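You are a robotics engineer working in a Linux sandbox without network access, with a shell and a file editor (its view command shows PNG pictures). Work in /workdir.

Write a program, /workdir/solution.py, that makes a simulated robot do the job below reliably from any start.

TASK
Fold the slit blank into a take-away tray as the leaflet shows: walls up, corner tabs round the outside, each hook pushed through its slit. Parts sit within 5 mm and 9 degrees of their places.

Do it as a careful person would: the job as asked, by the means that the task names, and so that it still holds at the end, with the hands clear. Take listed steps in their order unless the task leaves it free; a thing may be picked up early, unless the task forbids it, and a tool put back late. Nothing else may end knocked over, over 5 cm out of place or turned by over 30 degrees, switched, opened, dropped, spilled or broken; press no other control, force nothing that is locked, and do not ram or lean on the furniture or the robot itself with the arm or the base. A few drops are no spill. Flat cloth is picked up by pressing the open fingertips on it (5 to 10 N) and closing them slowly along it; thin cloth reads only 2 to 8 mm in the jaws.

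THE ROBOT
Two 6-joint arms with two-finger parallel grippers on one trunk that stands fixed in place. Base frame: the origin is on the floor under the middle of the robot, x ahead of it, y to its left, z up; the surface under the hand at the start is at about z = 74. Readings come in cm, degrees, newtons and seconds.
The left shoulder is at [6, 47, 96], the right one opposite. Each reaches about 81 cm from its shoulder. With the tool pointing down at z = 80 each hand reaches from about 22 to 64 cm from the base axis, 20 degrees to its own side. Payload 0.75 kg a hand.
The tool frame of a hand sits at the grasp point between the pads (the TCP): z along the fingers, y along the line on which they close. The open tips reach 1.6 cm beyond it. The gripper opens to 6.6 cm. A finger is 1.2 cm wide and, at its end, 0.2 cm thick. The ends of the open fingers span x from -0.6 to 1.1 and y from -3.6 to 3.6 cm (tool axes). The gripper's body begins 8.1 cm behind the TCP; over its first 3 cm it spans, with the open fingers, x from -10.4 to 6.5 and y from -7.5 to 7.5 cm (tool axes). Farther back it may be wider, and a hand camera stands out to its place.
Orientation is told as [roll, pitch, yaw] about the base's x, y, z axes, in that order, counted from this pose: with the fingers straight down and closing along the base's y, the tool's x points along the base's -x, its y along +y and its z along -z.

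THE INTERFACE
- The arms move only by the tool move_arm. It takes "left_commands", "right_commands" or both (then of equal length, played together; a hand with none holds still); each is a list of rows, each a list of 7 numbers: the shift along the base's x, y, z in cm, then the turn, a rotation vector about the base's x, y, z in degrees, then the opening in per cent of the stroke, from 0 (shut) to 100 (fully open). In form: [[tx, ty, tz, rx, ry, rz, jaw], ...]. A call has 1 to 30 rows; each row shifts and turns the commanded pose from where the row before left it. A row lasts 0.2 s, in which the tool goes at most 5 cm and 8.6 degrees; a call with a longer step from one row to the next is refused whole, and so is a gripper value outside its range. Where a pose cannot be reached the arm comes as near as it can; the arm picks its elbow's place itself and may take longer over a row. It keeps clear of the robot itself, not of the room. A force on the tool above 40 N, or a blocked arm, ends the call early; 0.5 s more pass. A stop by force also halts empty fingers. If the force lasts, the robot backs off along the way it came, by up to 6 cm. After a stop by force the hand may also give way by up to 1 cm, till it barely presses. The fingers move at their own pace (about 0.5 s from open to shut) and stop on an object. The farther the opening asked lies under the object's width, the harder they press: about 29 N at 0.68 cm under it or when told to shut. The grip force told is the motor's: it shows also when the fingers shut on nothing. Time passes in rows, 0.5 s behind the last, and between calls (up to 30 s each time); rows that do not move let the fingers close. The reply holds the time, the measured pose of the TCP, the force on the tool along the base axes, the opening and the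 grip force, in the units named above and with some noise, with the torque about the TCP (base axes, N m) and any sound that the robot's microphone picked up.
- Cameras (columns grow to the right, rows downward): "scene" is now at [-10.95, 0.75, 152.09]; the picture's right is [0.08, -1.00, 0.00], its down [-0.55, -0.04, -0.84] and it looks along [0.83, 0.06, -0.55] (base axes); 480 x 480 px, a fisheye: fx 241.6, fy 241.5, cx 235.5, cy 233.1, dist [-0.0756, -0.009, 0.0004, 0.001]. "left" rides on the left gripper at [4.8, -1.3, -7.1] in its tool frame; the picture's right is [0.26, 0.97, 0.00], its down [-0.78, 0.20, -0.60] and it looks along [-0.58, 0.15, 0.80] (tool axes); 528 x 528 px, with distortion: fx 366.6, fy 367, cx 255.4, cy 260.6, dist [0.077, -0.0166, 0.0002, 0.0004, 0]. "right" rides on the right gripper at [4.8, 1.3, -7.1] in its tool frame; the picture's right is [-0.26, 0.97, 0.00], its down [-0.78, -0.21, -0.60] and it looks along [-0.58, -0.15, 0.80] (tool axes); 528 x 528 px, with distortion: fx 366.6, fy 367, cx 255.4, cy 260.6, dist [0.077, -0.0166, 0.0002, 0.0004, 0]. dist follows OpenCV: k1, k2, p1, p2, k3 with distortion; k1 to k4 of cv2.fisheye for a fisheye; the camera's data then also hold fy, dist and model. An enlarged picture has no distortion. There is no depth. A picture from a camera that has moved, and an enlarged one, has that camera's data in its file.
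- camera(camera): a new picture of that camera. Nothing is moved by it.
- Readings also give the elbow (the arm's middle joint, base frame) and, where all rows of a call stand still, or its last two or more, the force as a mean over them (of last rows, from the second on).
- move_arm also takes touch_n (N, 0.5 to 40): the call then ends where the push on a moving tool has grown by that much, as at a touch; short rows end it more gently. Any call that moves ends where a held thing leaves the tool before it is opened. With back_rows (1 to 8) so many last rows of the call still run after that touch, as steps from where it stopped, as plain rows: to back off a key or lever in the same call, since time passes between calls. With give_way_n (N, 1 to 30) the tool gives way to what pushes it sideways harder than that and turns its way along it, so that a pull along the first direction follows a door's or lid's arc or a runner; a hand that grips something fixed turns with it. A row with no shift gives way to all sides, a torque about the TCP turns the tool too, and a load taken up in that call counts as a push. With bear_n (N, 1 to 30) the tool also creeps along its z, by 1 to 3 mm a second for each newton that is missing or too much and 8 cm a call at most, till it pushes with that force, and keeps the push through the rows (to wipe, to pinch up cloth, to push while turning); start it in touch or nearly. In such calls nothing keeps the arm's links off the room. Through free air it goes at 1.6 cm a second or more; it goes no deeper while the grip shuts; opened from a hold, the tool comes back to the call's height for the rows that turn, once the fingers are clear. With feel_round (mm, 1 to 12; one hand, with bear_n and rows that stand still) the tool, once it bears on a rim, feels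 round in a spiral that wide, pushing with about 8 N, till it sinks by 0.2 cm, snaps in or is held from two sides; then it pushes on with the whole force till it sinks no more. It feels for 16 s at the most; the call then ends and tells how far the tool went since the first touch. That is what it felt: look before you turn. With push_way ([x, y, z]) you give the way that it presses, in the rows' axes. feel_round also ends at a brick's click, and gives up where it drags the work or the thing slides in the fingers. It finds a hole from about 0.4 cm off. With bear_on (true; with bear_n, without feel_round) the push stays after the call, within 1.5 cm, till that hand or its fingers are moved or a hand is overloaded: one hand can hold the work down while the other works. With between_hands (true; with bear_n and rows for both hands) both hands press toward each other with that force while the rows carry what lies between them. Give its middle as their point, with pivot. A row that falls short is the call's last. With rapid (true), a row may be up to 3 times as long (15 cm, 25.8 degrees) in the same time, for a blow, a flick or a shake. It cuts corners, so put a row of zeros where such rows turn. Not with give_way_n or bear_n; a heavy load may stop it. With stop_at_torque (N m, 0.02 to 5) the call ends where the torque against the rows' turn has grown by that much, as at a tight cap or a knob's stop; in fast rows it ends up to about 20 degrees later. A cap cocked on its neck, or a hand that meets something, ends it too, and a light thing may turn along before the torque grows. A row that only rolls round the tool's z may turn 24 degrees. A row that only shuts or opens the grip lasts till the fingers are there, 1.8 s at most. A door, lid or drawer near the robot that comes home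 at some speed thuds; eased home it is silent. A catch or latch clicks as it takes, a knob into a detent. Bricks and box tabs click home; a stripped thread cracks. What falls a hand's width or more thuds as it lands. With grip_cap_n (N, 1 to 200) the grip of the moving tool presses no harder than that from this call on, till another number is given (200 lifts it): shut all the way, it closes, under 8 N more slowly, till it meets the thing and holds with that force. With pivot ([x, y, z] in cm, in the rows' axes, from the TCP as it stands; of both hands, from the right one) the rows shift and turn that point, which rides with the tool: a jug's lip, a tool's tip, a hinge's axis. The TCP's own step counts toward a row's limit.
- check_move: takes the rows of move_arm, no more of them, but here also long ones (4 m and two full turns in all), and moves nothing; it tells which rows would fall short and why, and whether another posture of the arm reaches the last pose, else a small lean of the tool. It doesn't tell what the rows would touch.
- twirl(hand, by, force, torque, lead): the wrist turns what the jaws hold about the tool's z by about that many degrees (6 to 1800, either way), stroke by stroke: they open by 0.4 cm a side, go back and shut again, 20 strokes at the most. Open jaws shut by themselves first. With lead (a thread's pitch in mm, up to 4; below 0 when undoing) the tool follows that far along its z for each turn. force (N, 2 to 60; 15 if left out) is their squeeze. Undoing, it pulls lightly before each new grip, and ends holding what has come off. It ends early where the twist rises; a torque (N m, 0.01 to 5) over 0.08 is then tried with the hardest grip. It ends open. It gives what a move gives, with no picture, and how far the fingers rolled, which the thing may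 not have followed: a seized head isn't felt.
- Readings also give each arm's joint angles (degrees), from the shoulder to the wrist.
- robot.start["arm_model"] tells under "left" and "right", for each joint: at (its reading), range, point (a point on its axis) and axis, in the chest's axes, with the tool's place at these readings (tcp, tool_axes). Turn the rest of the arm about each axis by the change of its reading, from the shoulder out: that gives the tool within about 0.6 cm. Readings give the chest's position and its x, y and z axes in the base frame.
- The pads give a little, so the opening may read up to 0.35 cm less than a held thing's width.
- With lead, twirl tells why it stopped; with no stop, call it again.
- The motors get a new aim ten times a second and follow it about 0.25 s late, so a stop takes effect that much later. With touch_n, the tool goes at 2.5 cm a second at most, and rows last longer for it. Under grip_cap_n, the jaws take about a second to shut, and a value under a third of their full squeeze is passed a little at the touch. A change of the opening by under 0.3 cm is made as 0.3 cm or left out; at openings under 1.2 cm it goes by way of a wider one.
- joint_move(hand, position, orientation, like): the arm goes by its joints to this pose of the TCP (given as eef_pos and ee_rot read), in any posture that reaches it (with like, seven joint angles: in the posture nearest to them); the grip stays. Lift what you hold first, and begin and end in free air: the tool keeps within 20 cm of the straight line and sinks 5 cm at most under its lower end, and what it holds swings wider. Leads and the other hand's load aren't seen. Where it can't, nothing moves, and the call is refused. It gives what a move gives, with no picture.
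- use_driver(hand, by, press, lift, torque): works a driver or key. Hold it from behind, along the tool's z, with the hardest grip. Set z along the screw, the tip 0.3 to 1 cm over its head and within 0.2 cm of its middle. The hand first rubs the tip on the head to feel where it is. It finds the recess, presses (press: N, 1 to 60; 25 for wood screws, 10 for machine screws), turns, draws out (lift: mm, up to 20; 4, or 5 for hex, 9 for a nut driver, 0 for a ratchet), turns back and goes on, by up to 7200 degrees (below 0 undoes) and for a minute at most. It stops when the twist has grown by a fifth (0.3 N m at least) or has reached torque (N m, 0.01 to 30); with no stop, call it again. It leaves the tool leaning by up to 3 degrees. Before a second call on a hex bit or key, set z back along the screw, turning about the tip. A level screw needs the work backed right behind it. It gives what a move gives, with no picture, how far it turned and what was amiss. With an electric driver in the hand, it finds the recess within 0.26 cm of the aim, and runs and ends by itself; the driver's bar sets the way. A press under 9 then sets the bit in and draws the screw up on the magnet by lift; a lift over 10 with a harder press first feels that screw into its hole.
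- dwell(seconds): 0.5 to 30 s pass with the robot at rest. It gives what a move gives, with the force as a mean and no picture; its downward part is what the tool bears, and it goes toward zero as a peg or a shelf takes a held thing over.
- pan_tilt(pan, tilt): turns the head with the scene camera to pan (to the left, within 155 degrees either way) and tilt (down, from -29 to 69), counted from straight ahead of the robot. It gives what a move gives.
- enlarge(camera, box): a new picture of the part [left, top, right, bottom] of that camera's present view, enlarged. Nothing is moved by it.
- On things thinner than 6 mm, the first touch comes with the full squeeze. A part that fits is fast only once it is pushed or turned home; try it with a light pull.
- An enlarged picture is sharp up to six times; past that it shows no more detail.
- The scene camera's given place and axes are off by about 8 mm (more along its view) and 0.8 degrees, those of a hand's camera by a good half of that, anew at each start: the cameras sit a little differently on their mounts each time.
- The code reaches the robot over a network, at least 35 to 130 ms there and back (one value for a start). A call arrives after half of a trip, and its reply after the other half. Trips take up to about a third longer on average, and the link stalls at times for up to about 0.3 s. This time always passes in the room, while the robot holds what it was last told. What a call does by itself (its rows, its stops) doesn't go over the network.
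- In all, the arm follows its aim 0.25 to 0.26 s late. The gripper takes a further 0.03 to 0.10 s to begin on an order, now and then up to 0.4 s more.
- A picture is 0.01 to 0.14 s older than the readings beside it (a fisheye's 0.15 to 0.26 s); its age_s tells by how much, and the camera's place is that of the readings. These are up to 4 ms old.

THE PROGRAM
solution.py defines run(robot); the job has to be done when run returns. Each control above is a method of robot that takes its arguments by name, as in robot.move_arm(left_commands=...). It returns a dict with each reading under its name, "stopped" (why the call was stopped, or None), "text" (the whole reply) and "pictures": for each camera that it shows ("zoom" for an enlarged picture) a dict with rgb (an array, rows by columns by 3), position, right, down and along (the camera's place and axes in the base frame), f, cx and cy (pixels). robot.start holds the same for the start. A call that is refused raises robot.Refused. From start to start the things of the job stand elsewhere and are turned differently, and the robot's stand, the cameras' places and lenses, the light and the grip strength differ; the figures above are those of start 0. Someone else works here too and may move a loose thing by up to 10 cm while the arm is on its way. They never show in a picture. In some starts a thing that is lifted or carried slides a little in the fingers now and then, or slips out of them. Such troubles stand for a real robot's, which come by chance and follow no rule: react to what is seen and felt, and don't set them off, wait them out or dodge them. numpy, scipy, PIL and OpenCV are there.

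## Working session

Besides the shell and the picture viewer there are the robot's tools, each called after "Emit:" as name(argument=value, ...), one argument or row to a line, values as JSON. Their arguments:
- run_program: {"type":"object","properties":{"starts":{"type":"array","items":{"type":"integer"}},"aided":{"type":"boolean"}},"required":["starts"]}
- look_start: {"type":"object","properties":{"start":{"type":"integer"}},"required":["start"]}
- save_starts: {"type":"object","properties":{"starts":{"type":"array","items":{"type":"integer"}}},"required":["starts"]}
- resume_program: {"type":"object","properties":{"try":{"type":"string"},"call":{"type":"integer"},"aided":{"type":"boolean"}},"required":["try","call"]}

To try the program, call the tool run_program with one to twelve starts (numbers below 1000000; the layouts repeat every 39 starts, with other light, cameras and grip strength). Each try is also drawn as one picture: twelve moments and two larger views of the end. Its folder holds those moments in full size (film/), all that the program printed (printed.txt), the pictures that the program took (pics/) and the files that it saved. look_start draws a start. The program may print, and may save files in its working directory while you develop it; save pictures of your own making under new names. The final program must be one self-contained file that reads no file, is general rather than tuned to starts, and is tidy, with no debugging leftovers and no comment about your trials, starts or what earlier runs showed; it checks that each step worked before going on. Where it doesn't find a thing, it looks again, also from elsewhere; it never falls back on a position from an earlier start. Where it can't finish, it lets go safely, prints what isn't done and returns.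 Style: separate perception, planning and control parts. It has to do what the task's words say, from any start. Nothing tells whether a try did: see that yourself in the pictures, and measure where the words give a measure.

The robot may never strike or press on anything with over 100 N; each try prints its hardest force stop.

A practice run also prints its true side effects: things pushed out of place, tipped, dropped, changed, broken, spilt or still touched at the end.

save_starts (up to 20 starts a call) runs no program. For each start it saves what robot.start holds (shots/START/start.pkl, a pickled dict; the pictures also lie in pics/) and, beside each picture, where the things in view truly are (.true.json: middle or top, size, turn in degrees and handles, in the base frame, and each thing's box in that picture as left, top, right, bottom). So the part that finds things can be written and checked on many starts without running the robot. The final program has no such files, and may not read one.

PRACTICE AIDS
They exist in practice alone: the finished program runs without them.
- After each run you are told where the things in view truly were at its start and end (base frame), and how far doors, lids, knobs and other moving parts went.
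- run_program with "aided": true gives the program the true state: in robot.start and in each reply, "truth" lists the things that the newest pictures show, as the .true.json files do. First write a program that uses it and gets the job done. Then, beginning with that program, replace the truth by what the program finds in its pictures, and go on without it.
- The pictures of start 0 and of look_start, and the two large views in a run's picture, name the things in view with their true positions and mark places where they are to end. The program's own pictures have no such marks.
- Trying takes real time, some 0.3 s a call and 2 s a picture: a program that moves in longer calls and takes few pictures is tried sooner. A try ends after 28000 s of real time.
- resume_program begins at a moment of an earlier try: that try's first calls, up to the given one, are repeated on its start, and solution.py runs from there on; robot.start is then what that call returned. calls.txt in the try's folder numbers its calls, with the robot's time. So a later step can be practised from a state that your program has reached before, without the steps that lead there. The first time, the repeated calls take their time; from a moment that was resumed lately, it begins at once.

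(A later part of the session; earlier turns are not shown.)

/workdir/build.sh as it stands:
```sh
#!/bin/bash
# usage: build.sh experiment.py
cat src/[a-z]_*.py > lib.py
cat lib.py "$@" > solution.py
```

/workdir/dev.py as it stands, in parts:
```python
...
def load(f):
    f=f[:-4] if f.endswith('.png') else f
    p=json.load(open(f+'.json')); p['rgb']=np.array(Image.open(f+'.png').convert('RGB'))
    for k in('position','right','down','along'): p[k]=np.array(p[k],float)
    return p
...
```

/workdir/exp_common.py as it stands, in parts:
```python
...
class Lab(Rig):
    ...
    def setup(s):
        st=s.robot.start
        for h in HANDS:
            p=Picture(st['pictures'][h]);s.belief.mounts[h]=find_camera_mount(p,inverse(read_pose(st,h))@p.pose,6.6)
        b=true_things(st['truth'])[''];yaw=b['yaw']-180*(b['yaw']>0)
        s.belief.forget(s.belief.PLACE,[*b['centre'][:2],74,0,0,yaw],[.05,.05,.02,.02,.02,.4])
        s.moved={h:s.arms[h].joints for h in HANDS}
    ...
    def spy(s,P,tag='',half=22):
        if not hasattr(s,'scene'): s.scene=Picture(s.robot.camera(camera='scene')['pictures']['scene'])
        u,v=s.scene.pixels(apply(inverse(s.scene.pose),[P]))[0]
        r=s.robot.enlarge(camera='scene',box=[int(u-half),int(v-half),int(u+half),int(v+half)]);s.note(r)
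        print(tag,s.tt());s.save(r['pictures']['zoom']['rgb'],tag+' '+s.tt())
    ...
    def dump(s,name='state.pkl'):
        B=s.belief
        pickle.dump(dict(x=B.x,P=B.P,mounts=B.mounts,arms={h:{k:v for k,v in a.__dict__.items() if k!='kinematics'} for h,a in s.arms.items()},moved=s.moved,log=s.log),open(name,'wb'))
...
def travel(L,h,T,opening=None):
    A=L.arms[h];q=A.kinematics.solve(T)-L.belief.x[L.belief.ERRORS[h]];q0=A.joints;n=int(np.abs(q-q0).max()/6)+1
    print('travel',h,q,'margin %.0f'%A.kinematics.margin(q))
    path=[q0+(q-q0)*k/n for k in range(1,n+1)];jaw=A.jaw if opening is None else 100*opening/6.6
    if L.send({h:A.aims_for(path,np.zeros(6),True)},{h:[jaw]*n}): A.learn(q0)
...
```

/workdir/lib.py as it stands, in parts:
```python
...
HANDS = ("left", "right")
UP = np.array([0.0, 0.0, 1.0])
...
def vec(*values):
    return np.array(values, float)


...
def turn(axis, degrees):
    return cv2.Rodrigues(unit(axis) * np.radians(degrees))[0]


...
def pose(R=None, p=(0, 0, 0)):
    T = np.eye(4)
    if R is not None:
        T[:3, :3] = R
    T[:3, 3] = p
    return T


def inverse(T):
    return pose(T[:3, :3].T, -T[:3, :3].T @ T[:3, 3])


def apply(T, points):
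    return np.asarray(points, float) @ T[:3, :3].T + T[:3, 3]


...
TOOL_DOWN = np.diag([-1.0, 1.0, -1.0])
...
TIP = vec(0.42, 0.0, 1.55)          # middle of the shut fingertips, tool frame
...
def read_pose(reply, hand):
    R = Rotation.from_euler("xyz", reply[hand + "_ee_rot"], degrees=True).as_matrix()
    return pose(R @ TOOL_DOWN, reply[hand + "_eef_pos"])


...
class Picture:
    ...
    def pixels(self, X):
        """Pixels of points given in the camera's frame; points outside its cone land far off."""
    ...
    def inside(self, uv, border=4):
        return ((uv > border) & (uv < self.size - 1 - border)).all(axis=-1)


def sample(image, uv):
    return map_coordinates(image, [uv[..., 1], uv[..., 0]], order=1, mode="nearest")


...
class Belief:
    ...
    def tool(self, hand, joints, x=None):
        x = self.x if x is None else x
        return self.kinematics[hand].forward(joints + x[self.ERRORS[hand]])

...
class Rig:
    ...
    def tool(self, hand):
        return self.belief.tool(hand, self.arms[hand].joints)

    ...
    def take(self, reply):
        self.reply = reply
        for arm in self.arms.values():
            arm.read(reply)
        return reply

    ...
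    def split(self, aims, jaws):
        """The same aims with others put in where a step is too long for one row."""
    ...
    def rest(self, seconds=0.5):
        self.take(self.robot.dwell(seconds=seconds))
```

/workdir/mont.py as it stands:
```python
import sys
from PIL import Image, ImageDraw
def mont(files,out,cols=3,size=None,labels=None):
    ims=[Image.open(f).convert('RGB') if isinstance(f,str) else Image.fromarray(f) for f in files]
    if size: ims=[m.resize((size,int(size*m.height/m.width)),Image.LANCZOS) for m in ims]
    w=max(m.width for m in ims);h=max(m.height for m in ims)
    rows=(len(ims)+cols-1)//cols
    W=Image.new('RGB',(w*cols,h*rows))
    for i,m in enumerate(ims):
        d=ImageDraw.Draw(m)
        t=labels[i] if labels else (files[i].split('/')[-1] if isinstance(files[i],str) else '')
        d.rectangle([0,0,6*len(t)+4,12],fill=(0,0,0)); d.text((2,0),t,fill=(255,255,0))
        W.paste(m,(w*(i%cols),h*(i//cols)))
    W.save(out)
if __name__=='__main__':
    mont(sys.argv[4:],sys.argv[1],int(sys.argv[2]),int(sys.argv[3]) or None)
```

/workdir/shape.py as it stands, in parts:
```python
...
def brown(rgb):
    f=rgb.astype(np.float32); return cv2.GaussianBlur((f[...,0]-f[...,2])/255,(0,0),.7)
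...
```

```bash
cd /workdir && f=$(ls runs/057_start2/v*.png | tail -2); python3 mont.py m0.png 2 700 $f; ls runs/057_start2/pics | tail -4; cat runs/057_start2/pics/*zoom.json
```

```text
043_scene.json
043_scene.png
044_zoom.json
044_zoom.png
{"position": [-12.55, 0.0, 149.12], "right": [0.0, -1.0, 0.0], "down": [-0.7885, 0.0, -0.6151], "along": [0.6151, 0.0, -0.7885], "f": 782.0, "cx": 268.4, "cy": 187.3, "age_s": 0.224}
```

View /workdir/m0.png

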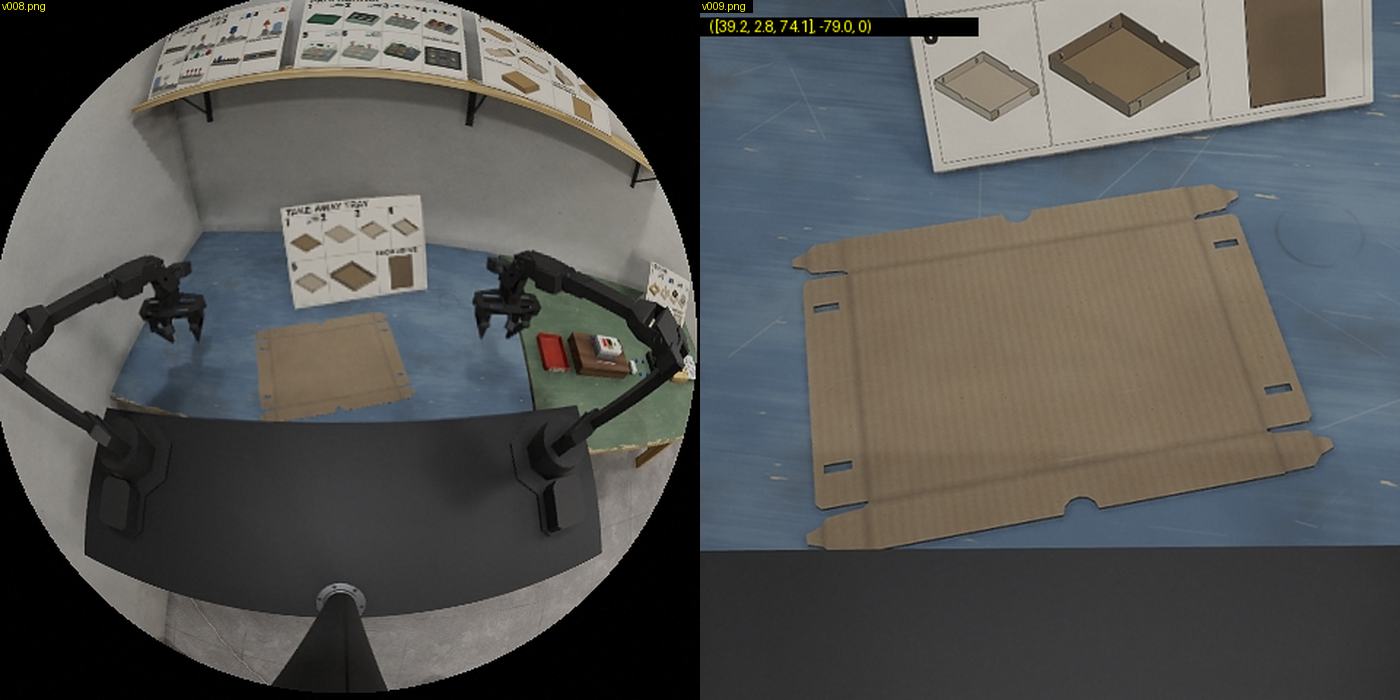

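```bash
cd /workdir && ls runs/05[4-6]_start2/pics | tr '\n' ' '; cat > t10.py <<'E'
from lib import *
import pickle,json
xs=[]
for n in range(39):
    st=pickle.load(open(f'shots/{n}/start.pkl','rb'));p=Picture(st['pictures']['scene'])
    X=np.arange(12,26,.1);o=[]
    for y in np.arange(-25,26,5):
        g=sample(p.grey,p.pixels(apply(inverse(p.pose),np.c_[X,np.full(len(X),y),np.full(len(X),83.3)])))
        o.append(X[3:-3][np.argmax(g[6:]-g[:-6])])
    xs.append(np.median(o))
print(np.round(xs,1),np.mean(xs),np.std(xs))
E
python3 t10.py
```

```text
runs/054_start2/pics: 302_right.json 302_right.png 305_right.json 305_right.png 309_right.json 309_right.png 312_right.json 312_right.png 314_right.json 314_right.png 316_right.json 316_right.png 319_right.json 319_right.png 321_right.json 321_right.png 323_right.json 323_right.png 327_right.json 327_right.png 331_right.json 331_right.png  runs/055_start2/pics: 332_right.json 332_right.png 333_right.json 333_right.png 340_right.json 340_right.png 347_right.json 347_right.png 351_left.json 351_left.png 356_left.json 356_left.png 358_left.json 358_left.png 360_left.json 360_left.png 363_right.json 363_right.png 366_right.json 366_right.png 368_right.json 368_right.png  runs/056_start2/pics: 370_right.json 370_right.png 372_right.json 372_right.png 375_right.json 375_right.png 377_right.json 377_right.png 380_right.json 380_right.png 384_right.json 384_right.png 386_right.json 386_right.png 388_right.json 388_right.png 390_right.json 390_right.png 392_right.json 392_right.png 394_right.json 394_right.png 396_right.json 396_right.png [17.3 17.2 17.7 18.4 19.2 16.9 16.7 18.5 17.4 17.6 18.5 17.4 18.1 20.4
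 18.6 18.1 17.5 17.7 18.5 17.8 18.3 18.2 18.3 17.2 24.5 18.4 17.9 15.7
 17.  18.6 17.2 18.5 16.9 18.6 18.6 18.1 18.9 18.6 19.2] 18.15897435897434 1.322917899407705
```

```bash
cd /workdir && cat > t10.py <<'E'
from lib import *
from dev import load
from mont import mont
ims=[]
for f in ('054_start2/pics/305_right','054_start2/pics/309_right','055_start2/pics/340_right'):
    p=Picture(load('runs/'+f));im=(255*(p.rgb/255.)**.5).astype(np.uint8).copy();print(p.pose[:3,3])
    for z,c in ((83.3,(255,0,0)),(82.3,(255,255,0)),(81.3,(0,255,0)),(80.3,(0,255,255)),(79.3,(0,0,255))):
        Y=np.arange(-40,40,.5);X=apply(inverse(p.pose),np.c_[np.full(len(Y),18),Y,np.full(len(Y),z)]);X=X[X[:,2]>1]
        for u in p.pixels(X): cv2.circle(im,(int(u[0]),int(u[1])),1,c,-1)
    ims.append(im)
mont(ims,'m0.png',3,480)
E
python3 t10.py
```

```text
[ 32.43 -16.08  88.5 ]
[ 34.44 -19.9   88.77]
[ 39.46 -14.34  88.83]
```

View /workdir/m0.png

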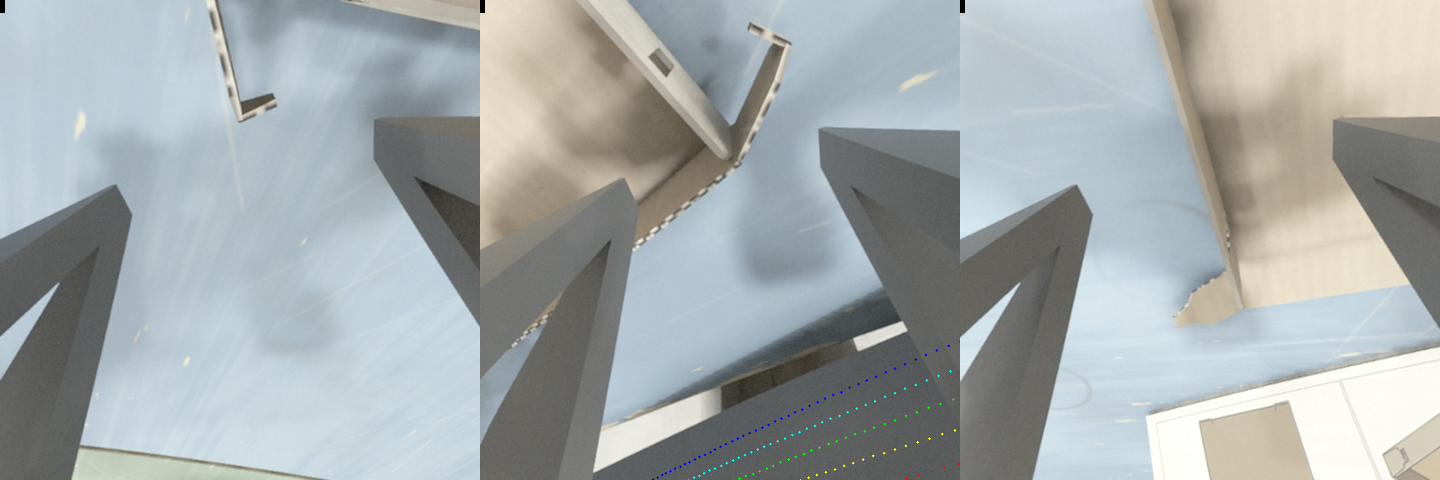

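```bash
cd /workdir && cat > e21.py <<'E'
def run(robot):
    L=Lab(robot);L.setup()
    L.take(L.robot.pan_tilt(pan=0,tilt=52))
    out=[]
    for k,(spin,w) in enumerate(((0,6.6),(90,6.6),(0,0))):
        T=pose(turn((0,1,0),50)@turn(UP,spin)@TOOL_DOWN,(22,16,98))
        travel(L,'left',T,opening=w);L.rest(1)
        L.spy(apply(L.tool('left'),(0,0,-8)),half=62);out.append((L.tool('left'),L.arms['left'].opening))
    pickle.dump(out,open('poses.pkl','wb'))
E
./build.sh exp_common.py e21.py
```

```text
(no output)
```

Emit:
run_program(
  starts=[2],
  aided=true,
)

```text
start 2: the program ran to its end; ended at 17 s after 11 calls; force stops 0; side effects: none; picture: runs/058_start2/film.png
truly, at the start (base frame, cm): slit tray blank middle [35.3, 4.4, 74.1], turned -80.0 degrees; slit tray blank right end wall middle [38.3, -12.2, 74.1], turned to 0.0 degrees (shut 90.0, open 0.0); slit tray blank front right corner tab middle [25.5, -14.4, 74.1], turned to 0.0 degrees (shut 90.0, open 0.0); slit tray blank left end wall middle [32.4, 21.1, 74.1], turned to 0.0 degrees (shut 90.0, open 0.0); slit tray blank front side wall middle [22.8, 2.2, 74.1], turned to 0.0 degrees (shut 90.0, open 0.0); slit tray blank back left corner tab middle [45.1, 23.3, 74.1], turned to 0.0 degrees (shut 90.0, open 0.0); slit tray blank back right corner tab middle [51.0, -9.9, 74.1], turned to 0.0 degrees (shut 90.0, open 0.0); slit tray blank back left hook middle [44.7, 25.4, 74.1], turned to 0.0 degrees (shut 90.0, open 0.0); slit tray blank back right hook middle [51.4, -12.0, 74.1], turned to 0.0 degrees (shut 90.0, open 0.0); slit tray blank back side wall middle [47.9, 6.7, 74.1], turned to 0.0 degrees (shut 90.0, open 0.0); tray leaflet middle [72.1,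 -5.3, 87.3], turned -78.0 degrees
truly, at the end (base frame, cm): slit tray blank middle [35.3, 4.4, 74.1], turned -80.0 degrees; slit tray blank left end wall middle [32.4, 21.1, 74.1], turned to 0.0 degrees (shut 90.0, open 0.0); slit tray blank front side wall middle [22.8, 2.2, 74.1], turned to 0.0 degrees (shut 90.0, open 0.0); slit tray blank right end wall middle [38.3, -12.2, 74.1], turned to 0.0 degrees (shut 90.0, open 0.0); slit tray blank front right corner tab middle [25.5, -14.4, 74.1], turned to 0.0 degrees (shut 90.0, open 0.0); slit tray blank back right corner tab middle [51.0, -9.9, 74.1], turned to 0.0 degrees (shut 90.0, open 0.0); slit tray blank back right hook middle [51.4, -12.0, 74.1], turned to 0.0 degrees (shut 90.0, open 0.0); slit tray blank back left corner tab middle [45.1, 23.3, 74.1], turned to 0.0 degrees (shut 90.0, open 0.0); slit tray blank back left hook middle [44.7, 25.4, 74.1], turned to 0.0 degrees (shut 90.0, open 0.0); slit tray blank back side wall middle [47.9, 6.7, 74.1], turned to 0.0 degrees (shut 90.0, open 0.0); tray leaflet middle [72.1, -5.3, 87.3], turned -78.0 degrees
truly, parts that move: slit tray blank right end wall turns from 90 (shut) to 0 (open) degrees: 0 at the start, 0 to 0 on the way, 0 at the end; slit tray blank front right corner tab turns from 90 (shut) to 0 (open) degrees: 0 at the start, 0 to 0 on the way, 0 at the end; slit tray blank left end wall turns from 90 (shut) to 0 (open) degrees: 0 at the start, 0 to 0 on the way, 0 at the end; slit tray blank front side wall turns from 90 (shut) to 0 (open) degrees: 0 at the start, 0 to 0 on the way, 0 at the end; slit tray blank back left corner tab turns from 90 (shut) to 0 (open) degrees: 0 at the start, 0 to 0 on the way, 0 at the end; slit tray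 blank back right corner tab turns from 90 (shut) to 0 (open) degrees: 0 at the start, 0 to 0 on the way, 0 at the end; slit tray blank back left hook turns from 90 (shut) to 0 (open) degrees: 0 at the start, 0 to 0 on the way, 0 at the end; slit tray blank back right hook turns from 90 (shut) to 0 (open) degrees: 0 at the start, 0 to 0 on the way, 0 at the end
travel left [ 44.7   20.66  91.06  34.01 105.55  42.72] margin 20
  ([35.3, 4.4, 74.1], -80.0, 0)
travel left [ 44.7   20.66  91.06  34.01 105.55 132.72] margin 20
  ([35.3, 4.4, 74.1], -80.0, 0)
travel left [ 44.7   20.66  91.06  34.01 105.55  42.72] margin 20
  ([35.3, 4.4, 74.1], -80.0, 0)
```

```bash
cd /workdir && cat > t10.py <<'E'
from lib import *
from dev import load
from mont import mont
import glob,pickle
def balls(w,side):
    B=[(0,0,-10.2,2.4),(0,4,-9.6,1.8),(0,-4,-9.6,1.8),(0,0,-13.5,2.9),(0,0,-17,2.9),(0,0,-20,3.4),(-8,0,-10.6,2.8),(-4.5,0,-11.8,2.2),(4.6,1.3*side,-8.3,2)]
    for s in (2,4,6,8.4):
        r=min(.22*s+.2,1.8)
        for k in(1,-1): B.append((.2,k*(w/2+.16+.43*s-r),1.55-s,r))
    return np.array(B)
ims=[]
for f,(T,w) in zip(sorted(glob.glob('runs/058_start2/pics/*zoom.png')),pickle.load(open('runs/058_start2/poses.pkl','rb'))):
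    p=Picture(load(f));im=(255*(p.rgb/255.)**.5).astype(np.uint8).copy();B=balls(w,-1)
    X=apply(inverse(p.pose)@T,B[:,:3])
    for u,x,r in zip(p.pixels(X),X,B[:,3]): cv2.circle(im,(int(u[0]),int(u[1])),int(r*p.focal[0]/x[2]),(255,255,0),1)
    for u in p.pixels(apply(inverse(p.pose)@T,[TIP+vec(0,w/2,0),TIP-vec(0,w/2,0)])): cv2.circle(im,(int(u[0]),int(u[1])),2,(255,0,0),-1)
    ims.append(im)
mont(ims,'m0.png',3,520)
E
python3 t10.py
```

```text
(no output)
```

View /workdir/m0.png

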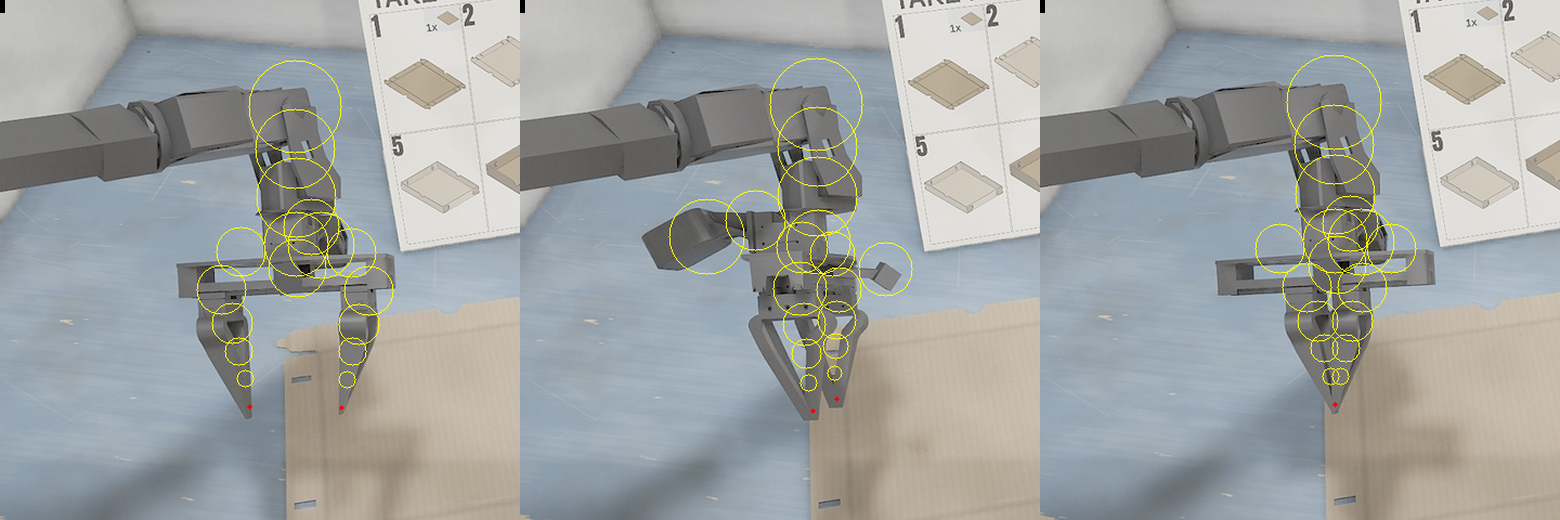

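```bash
cd /workdir && cat > t10.py <<'E'
from lib import *
from dev import load
import glob,pickle,json
np.set_printoptions(precision=2,suppress=True,linewidth=200)
rows=[]
for n in range(39):
    st=pickle.load(open(f'shots/{n}/start.pkl','rb'));p=Picture(st['pictures']['scene'])
    T={t['name']:t for t in json.load(open(f'shots/{n}/pics/000_scene.true.json'))['things']}
    def at(P,p=p,q=50): uv=p.pixels(apply(inverse(p.pose),P));uv=uv[p.inside(uv)];return (np.median(sample(p.brown,uv)),np.percentile(sample(p.grey,uv),q)) if len(uv) else (np.nan,np.nan)
    g=np.random.default_rng(0).uniform(-1,1,(300,2));b=T['slit tray blank'];B=pose(turn(UP,b['yaw']),b['centre'])
    plate=at(np.c_[8+6*g[:,0],30*g[:,1],np.full(300,83.3)]);C=apply(B,np.c_[18*g[:,0],5+8*g[:,1],0*g[:,0]]);card=at(C)
    Tb=apply(B,np.c_[np.sign(g[:,0])*22+3*g[:,0],5+8*g[:,1],0*g[:,0]]);table=at(Tb)
    l=T.get('tray leaflet');paper=(np.nan,np.nan)
    if l: h=3+g[:,1];paper=at(apply(pose(turn(UP,l['yaw']),(*l['centre'][:2],74)),np.c_[19*g[:,0],-9.65+.36*h,h]),q=75)
    r=[*plate,*card,*table,*paper]
    for h in HANDS:
        q=Picture(st['pictures'][h]);F=apply(read_pose(st,h),np.c_[.9+0*g[:,0],np.sign(g[:,0])*3.8,-1+g[:,1]])
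        r+=[*at(F,q,90),*at(C,q),*at(Tb,q)]
    rows.append(r)
R=np.array(rows)
for k,name in enumerate('plate card table paper fL cardL tableL fR cardR tableR'.split()):
    ref=R[:,0 if k<4 else 8 if k<7 else 14]
    print(name,'b',np.nanpercentile(R[:,2*k],[0,10,50,90,100]),'rel',np.nanpercentile(R[:,2*k]-ref,[0,10,50,90,100]),'grey',np.nanpercentile(R[:,2*k+1],[0,10,50,90,100]).round())
for f in sorted(glob.glob('runs/055_start2/pics/*right.png'))+sorted(glob.glob('runs/054_start2/pics/*right.png')):
    q=Picture(load(f));print('%.3f/%.0f'%(np.median(q.brown[440:520,440:470]),np.median(q.grey[440:520,440:470])),end=' ')
E
python3 t10.py
```

```text
plate b [-0.05 -0.04 -0.02  0.01  0.02] rel [0. 0. 0. 0. 0.] grey [ 53.  66.  75.  93. 104.]
card b [0.05 0.05 0.08 0.1  0.11] rel [0.09 0.09 0.1  0.1  0.11] grey [105. 129. 144. 169. 189.]
table b [-0.14 -0.12 -0.1  -0.08 -0.06] rel [-0.1  -0.09 -0.09 -0.08 -0.06] grey [ 87. 117. 131. 144. 167.]
paper b [-0.02 -0.    0.01  0.03  0.04] rel [0.02 0.02 0.03 0.03 0.05] grey [170. 184. 206. 235. 248.]
fL b [-0.05 -0.04 -0.01  0.02  0.03] rel [0. 0. 0. 0. 0.] grey [ 29.  37.  52. 136. 159.]
cardL b [-0.02  0.04  0.07  0.1   0.11] rel [-0.03  0.06  0.08  0.1   0.12] grey [ 44. 138. 166. 181. 196.]
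tableL b [-0.14 -0.12 -0.11 -0.07 -0.05] rel [-0.12 -0.11 -0.1  -0.08 -0.06] grey [ 83. 103. 151. 173. 187.]
fR b [-0.07 -0.03 -0.01  0.02  0.04] rel [0. 0. 0. 0. 0.] grey [ 33.  39.  47. 139. 186.]
cardR b [0.04 0.05 0.07 0.1  0.11] rel [0.02 0.06 0.08 0.1  0.14] grey [119. 126. 148. 174. 191.]
tableR b [-0.13 -0.12 -0.1  -0.08 -0.06] rel [-0.12 -0.11 -0.1  -0.07 -0.05] grey [ 91. 124. 139. 166. 194.]
-0.027/33 -0.028/43 0.020/246 0.001/1 0.019/25 0.021/196 0.021/233 -0.069/162 -0.063/181 -0.009/33 -0.019/30 -0.009/33 -0.015/33 -0.006/33 -0.014/30 -0.000/1 -0.025/30 -0.027/31 
```

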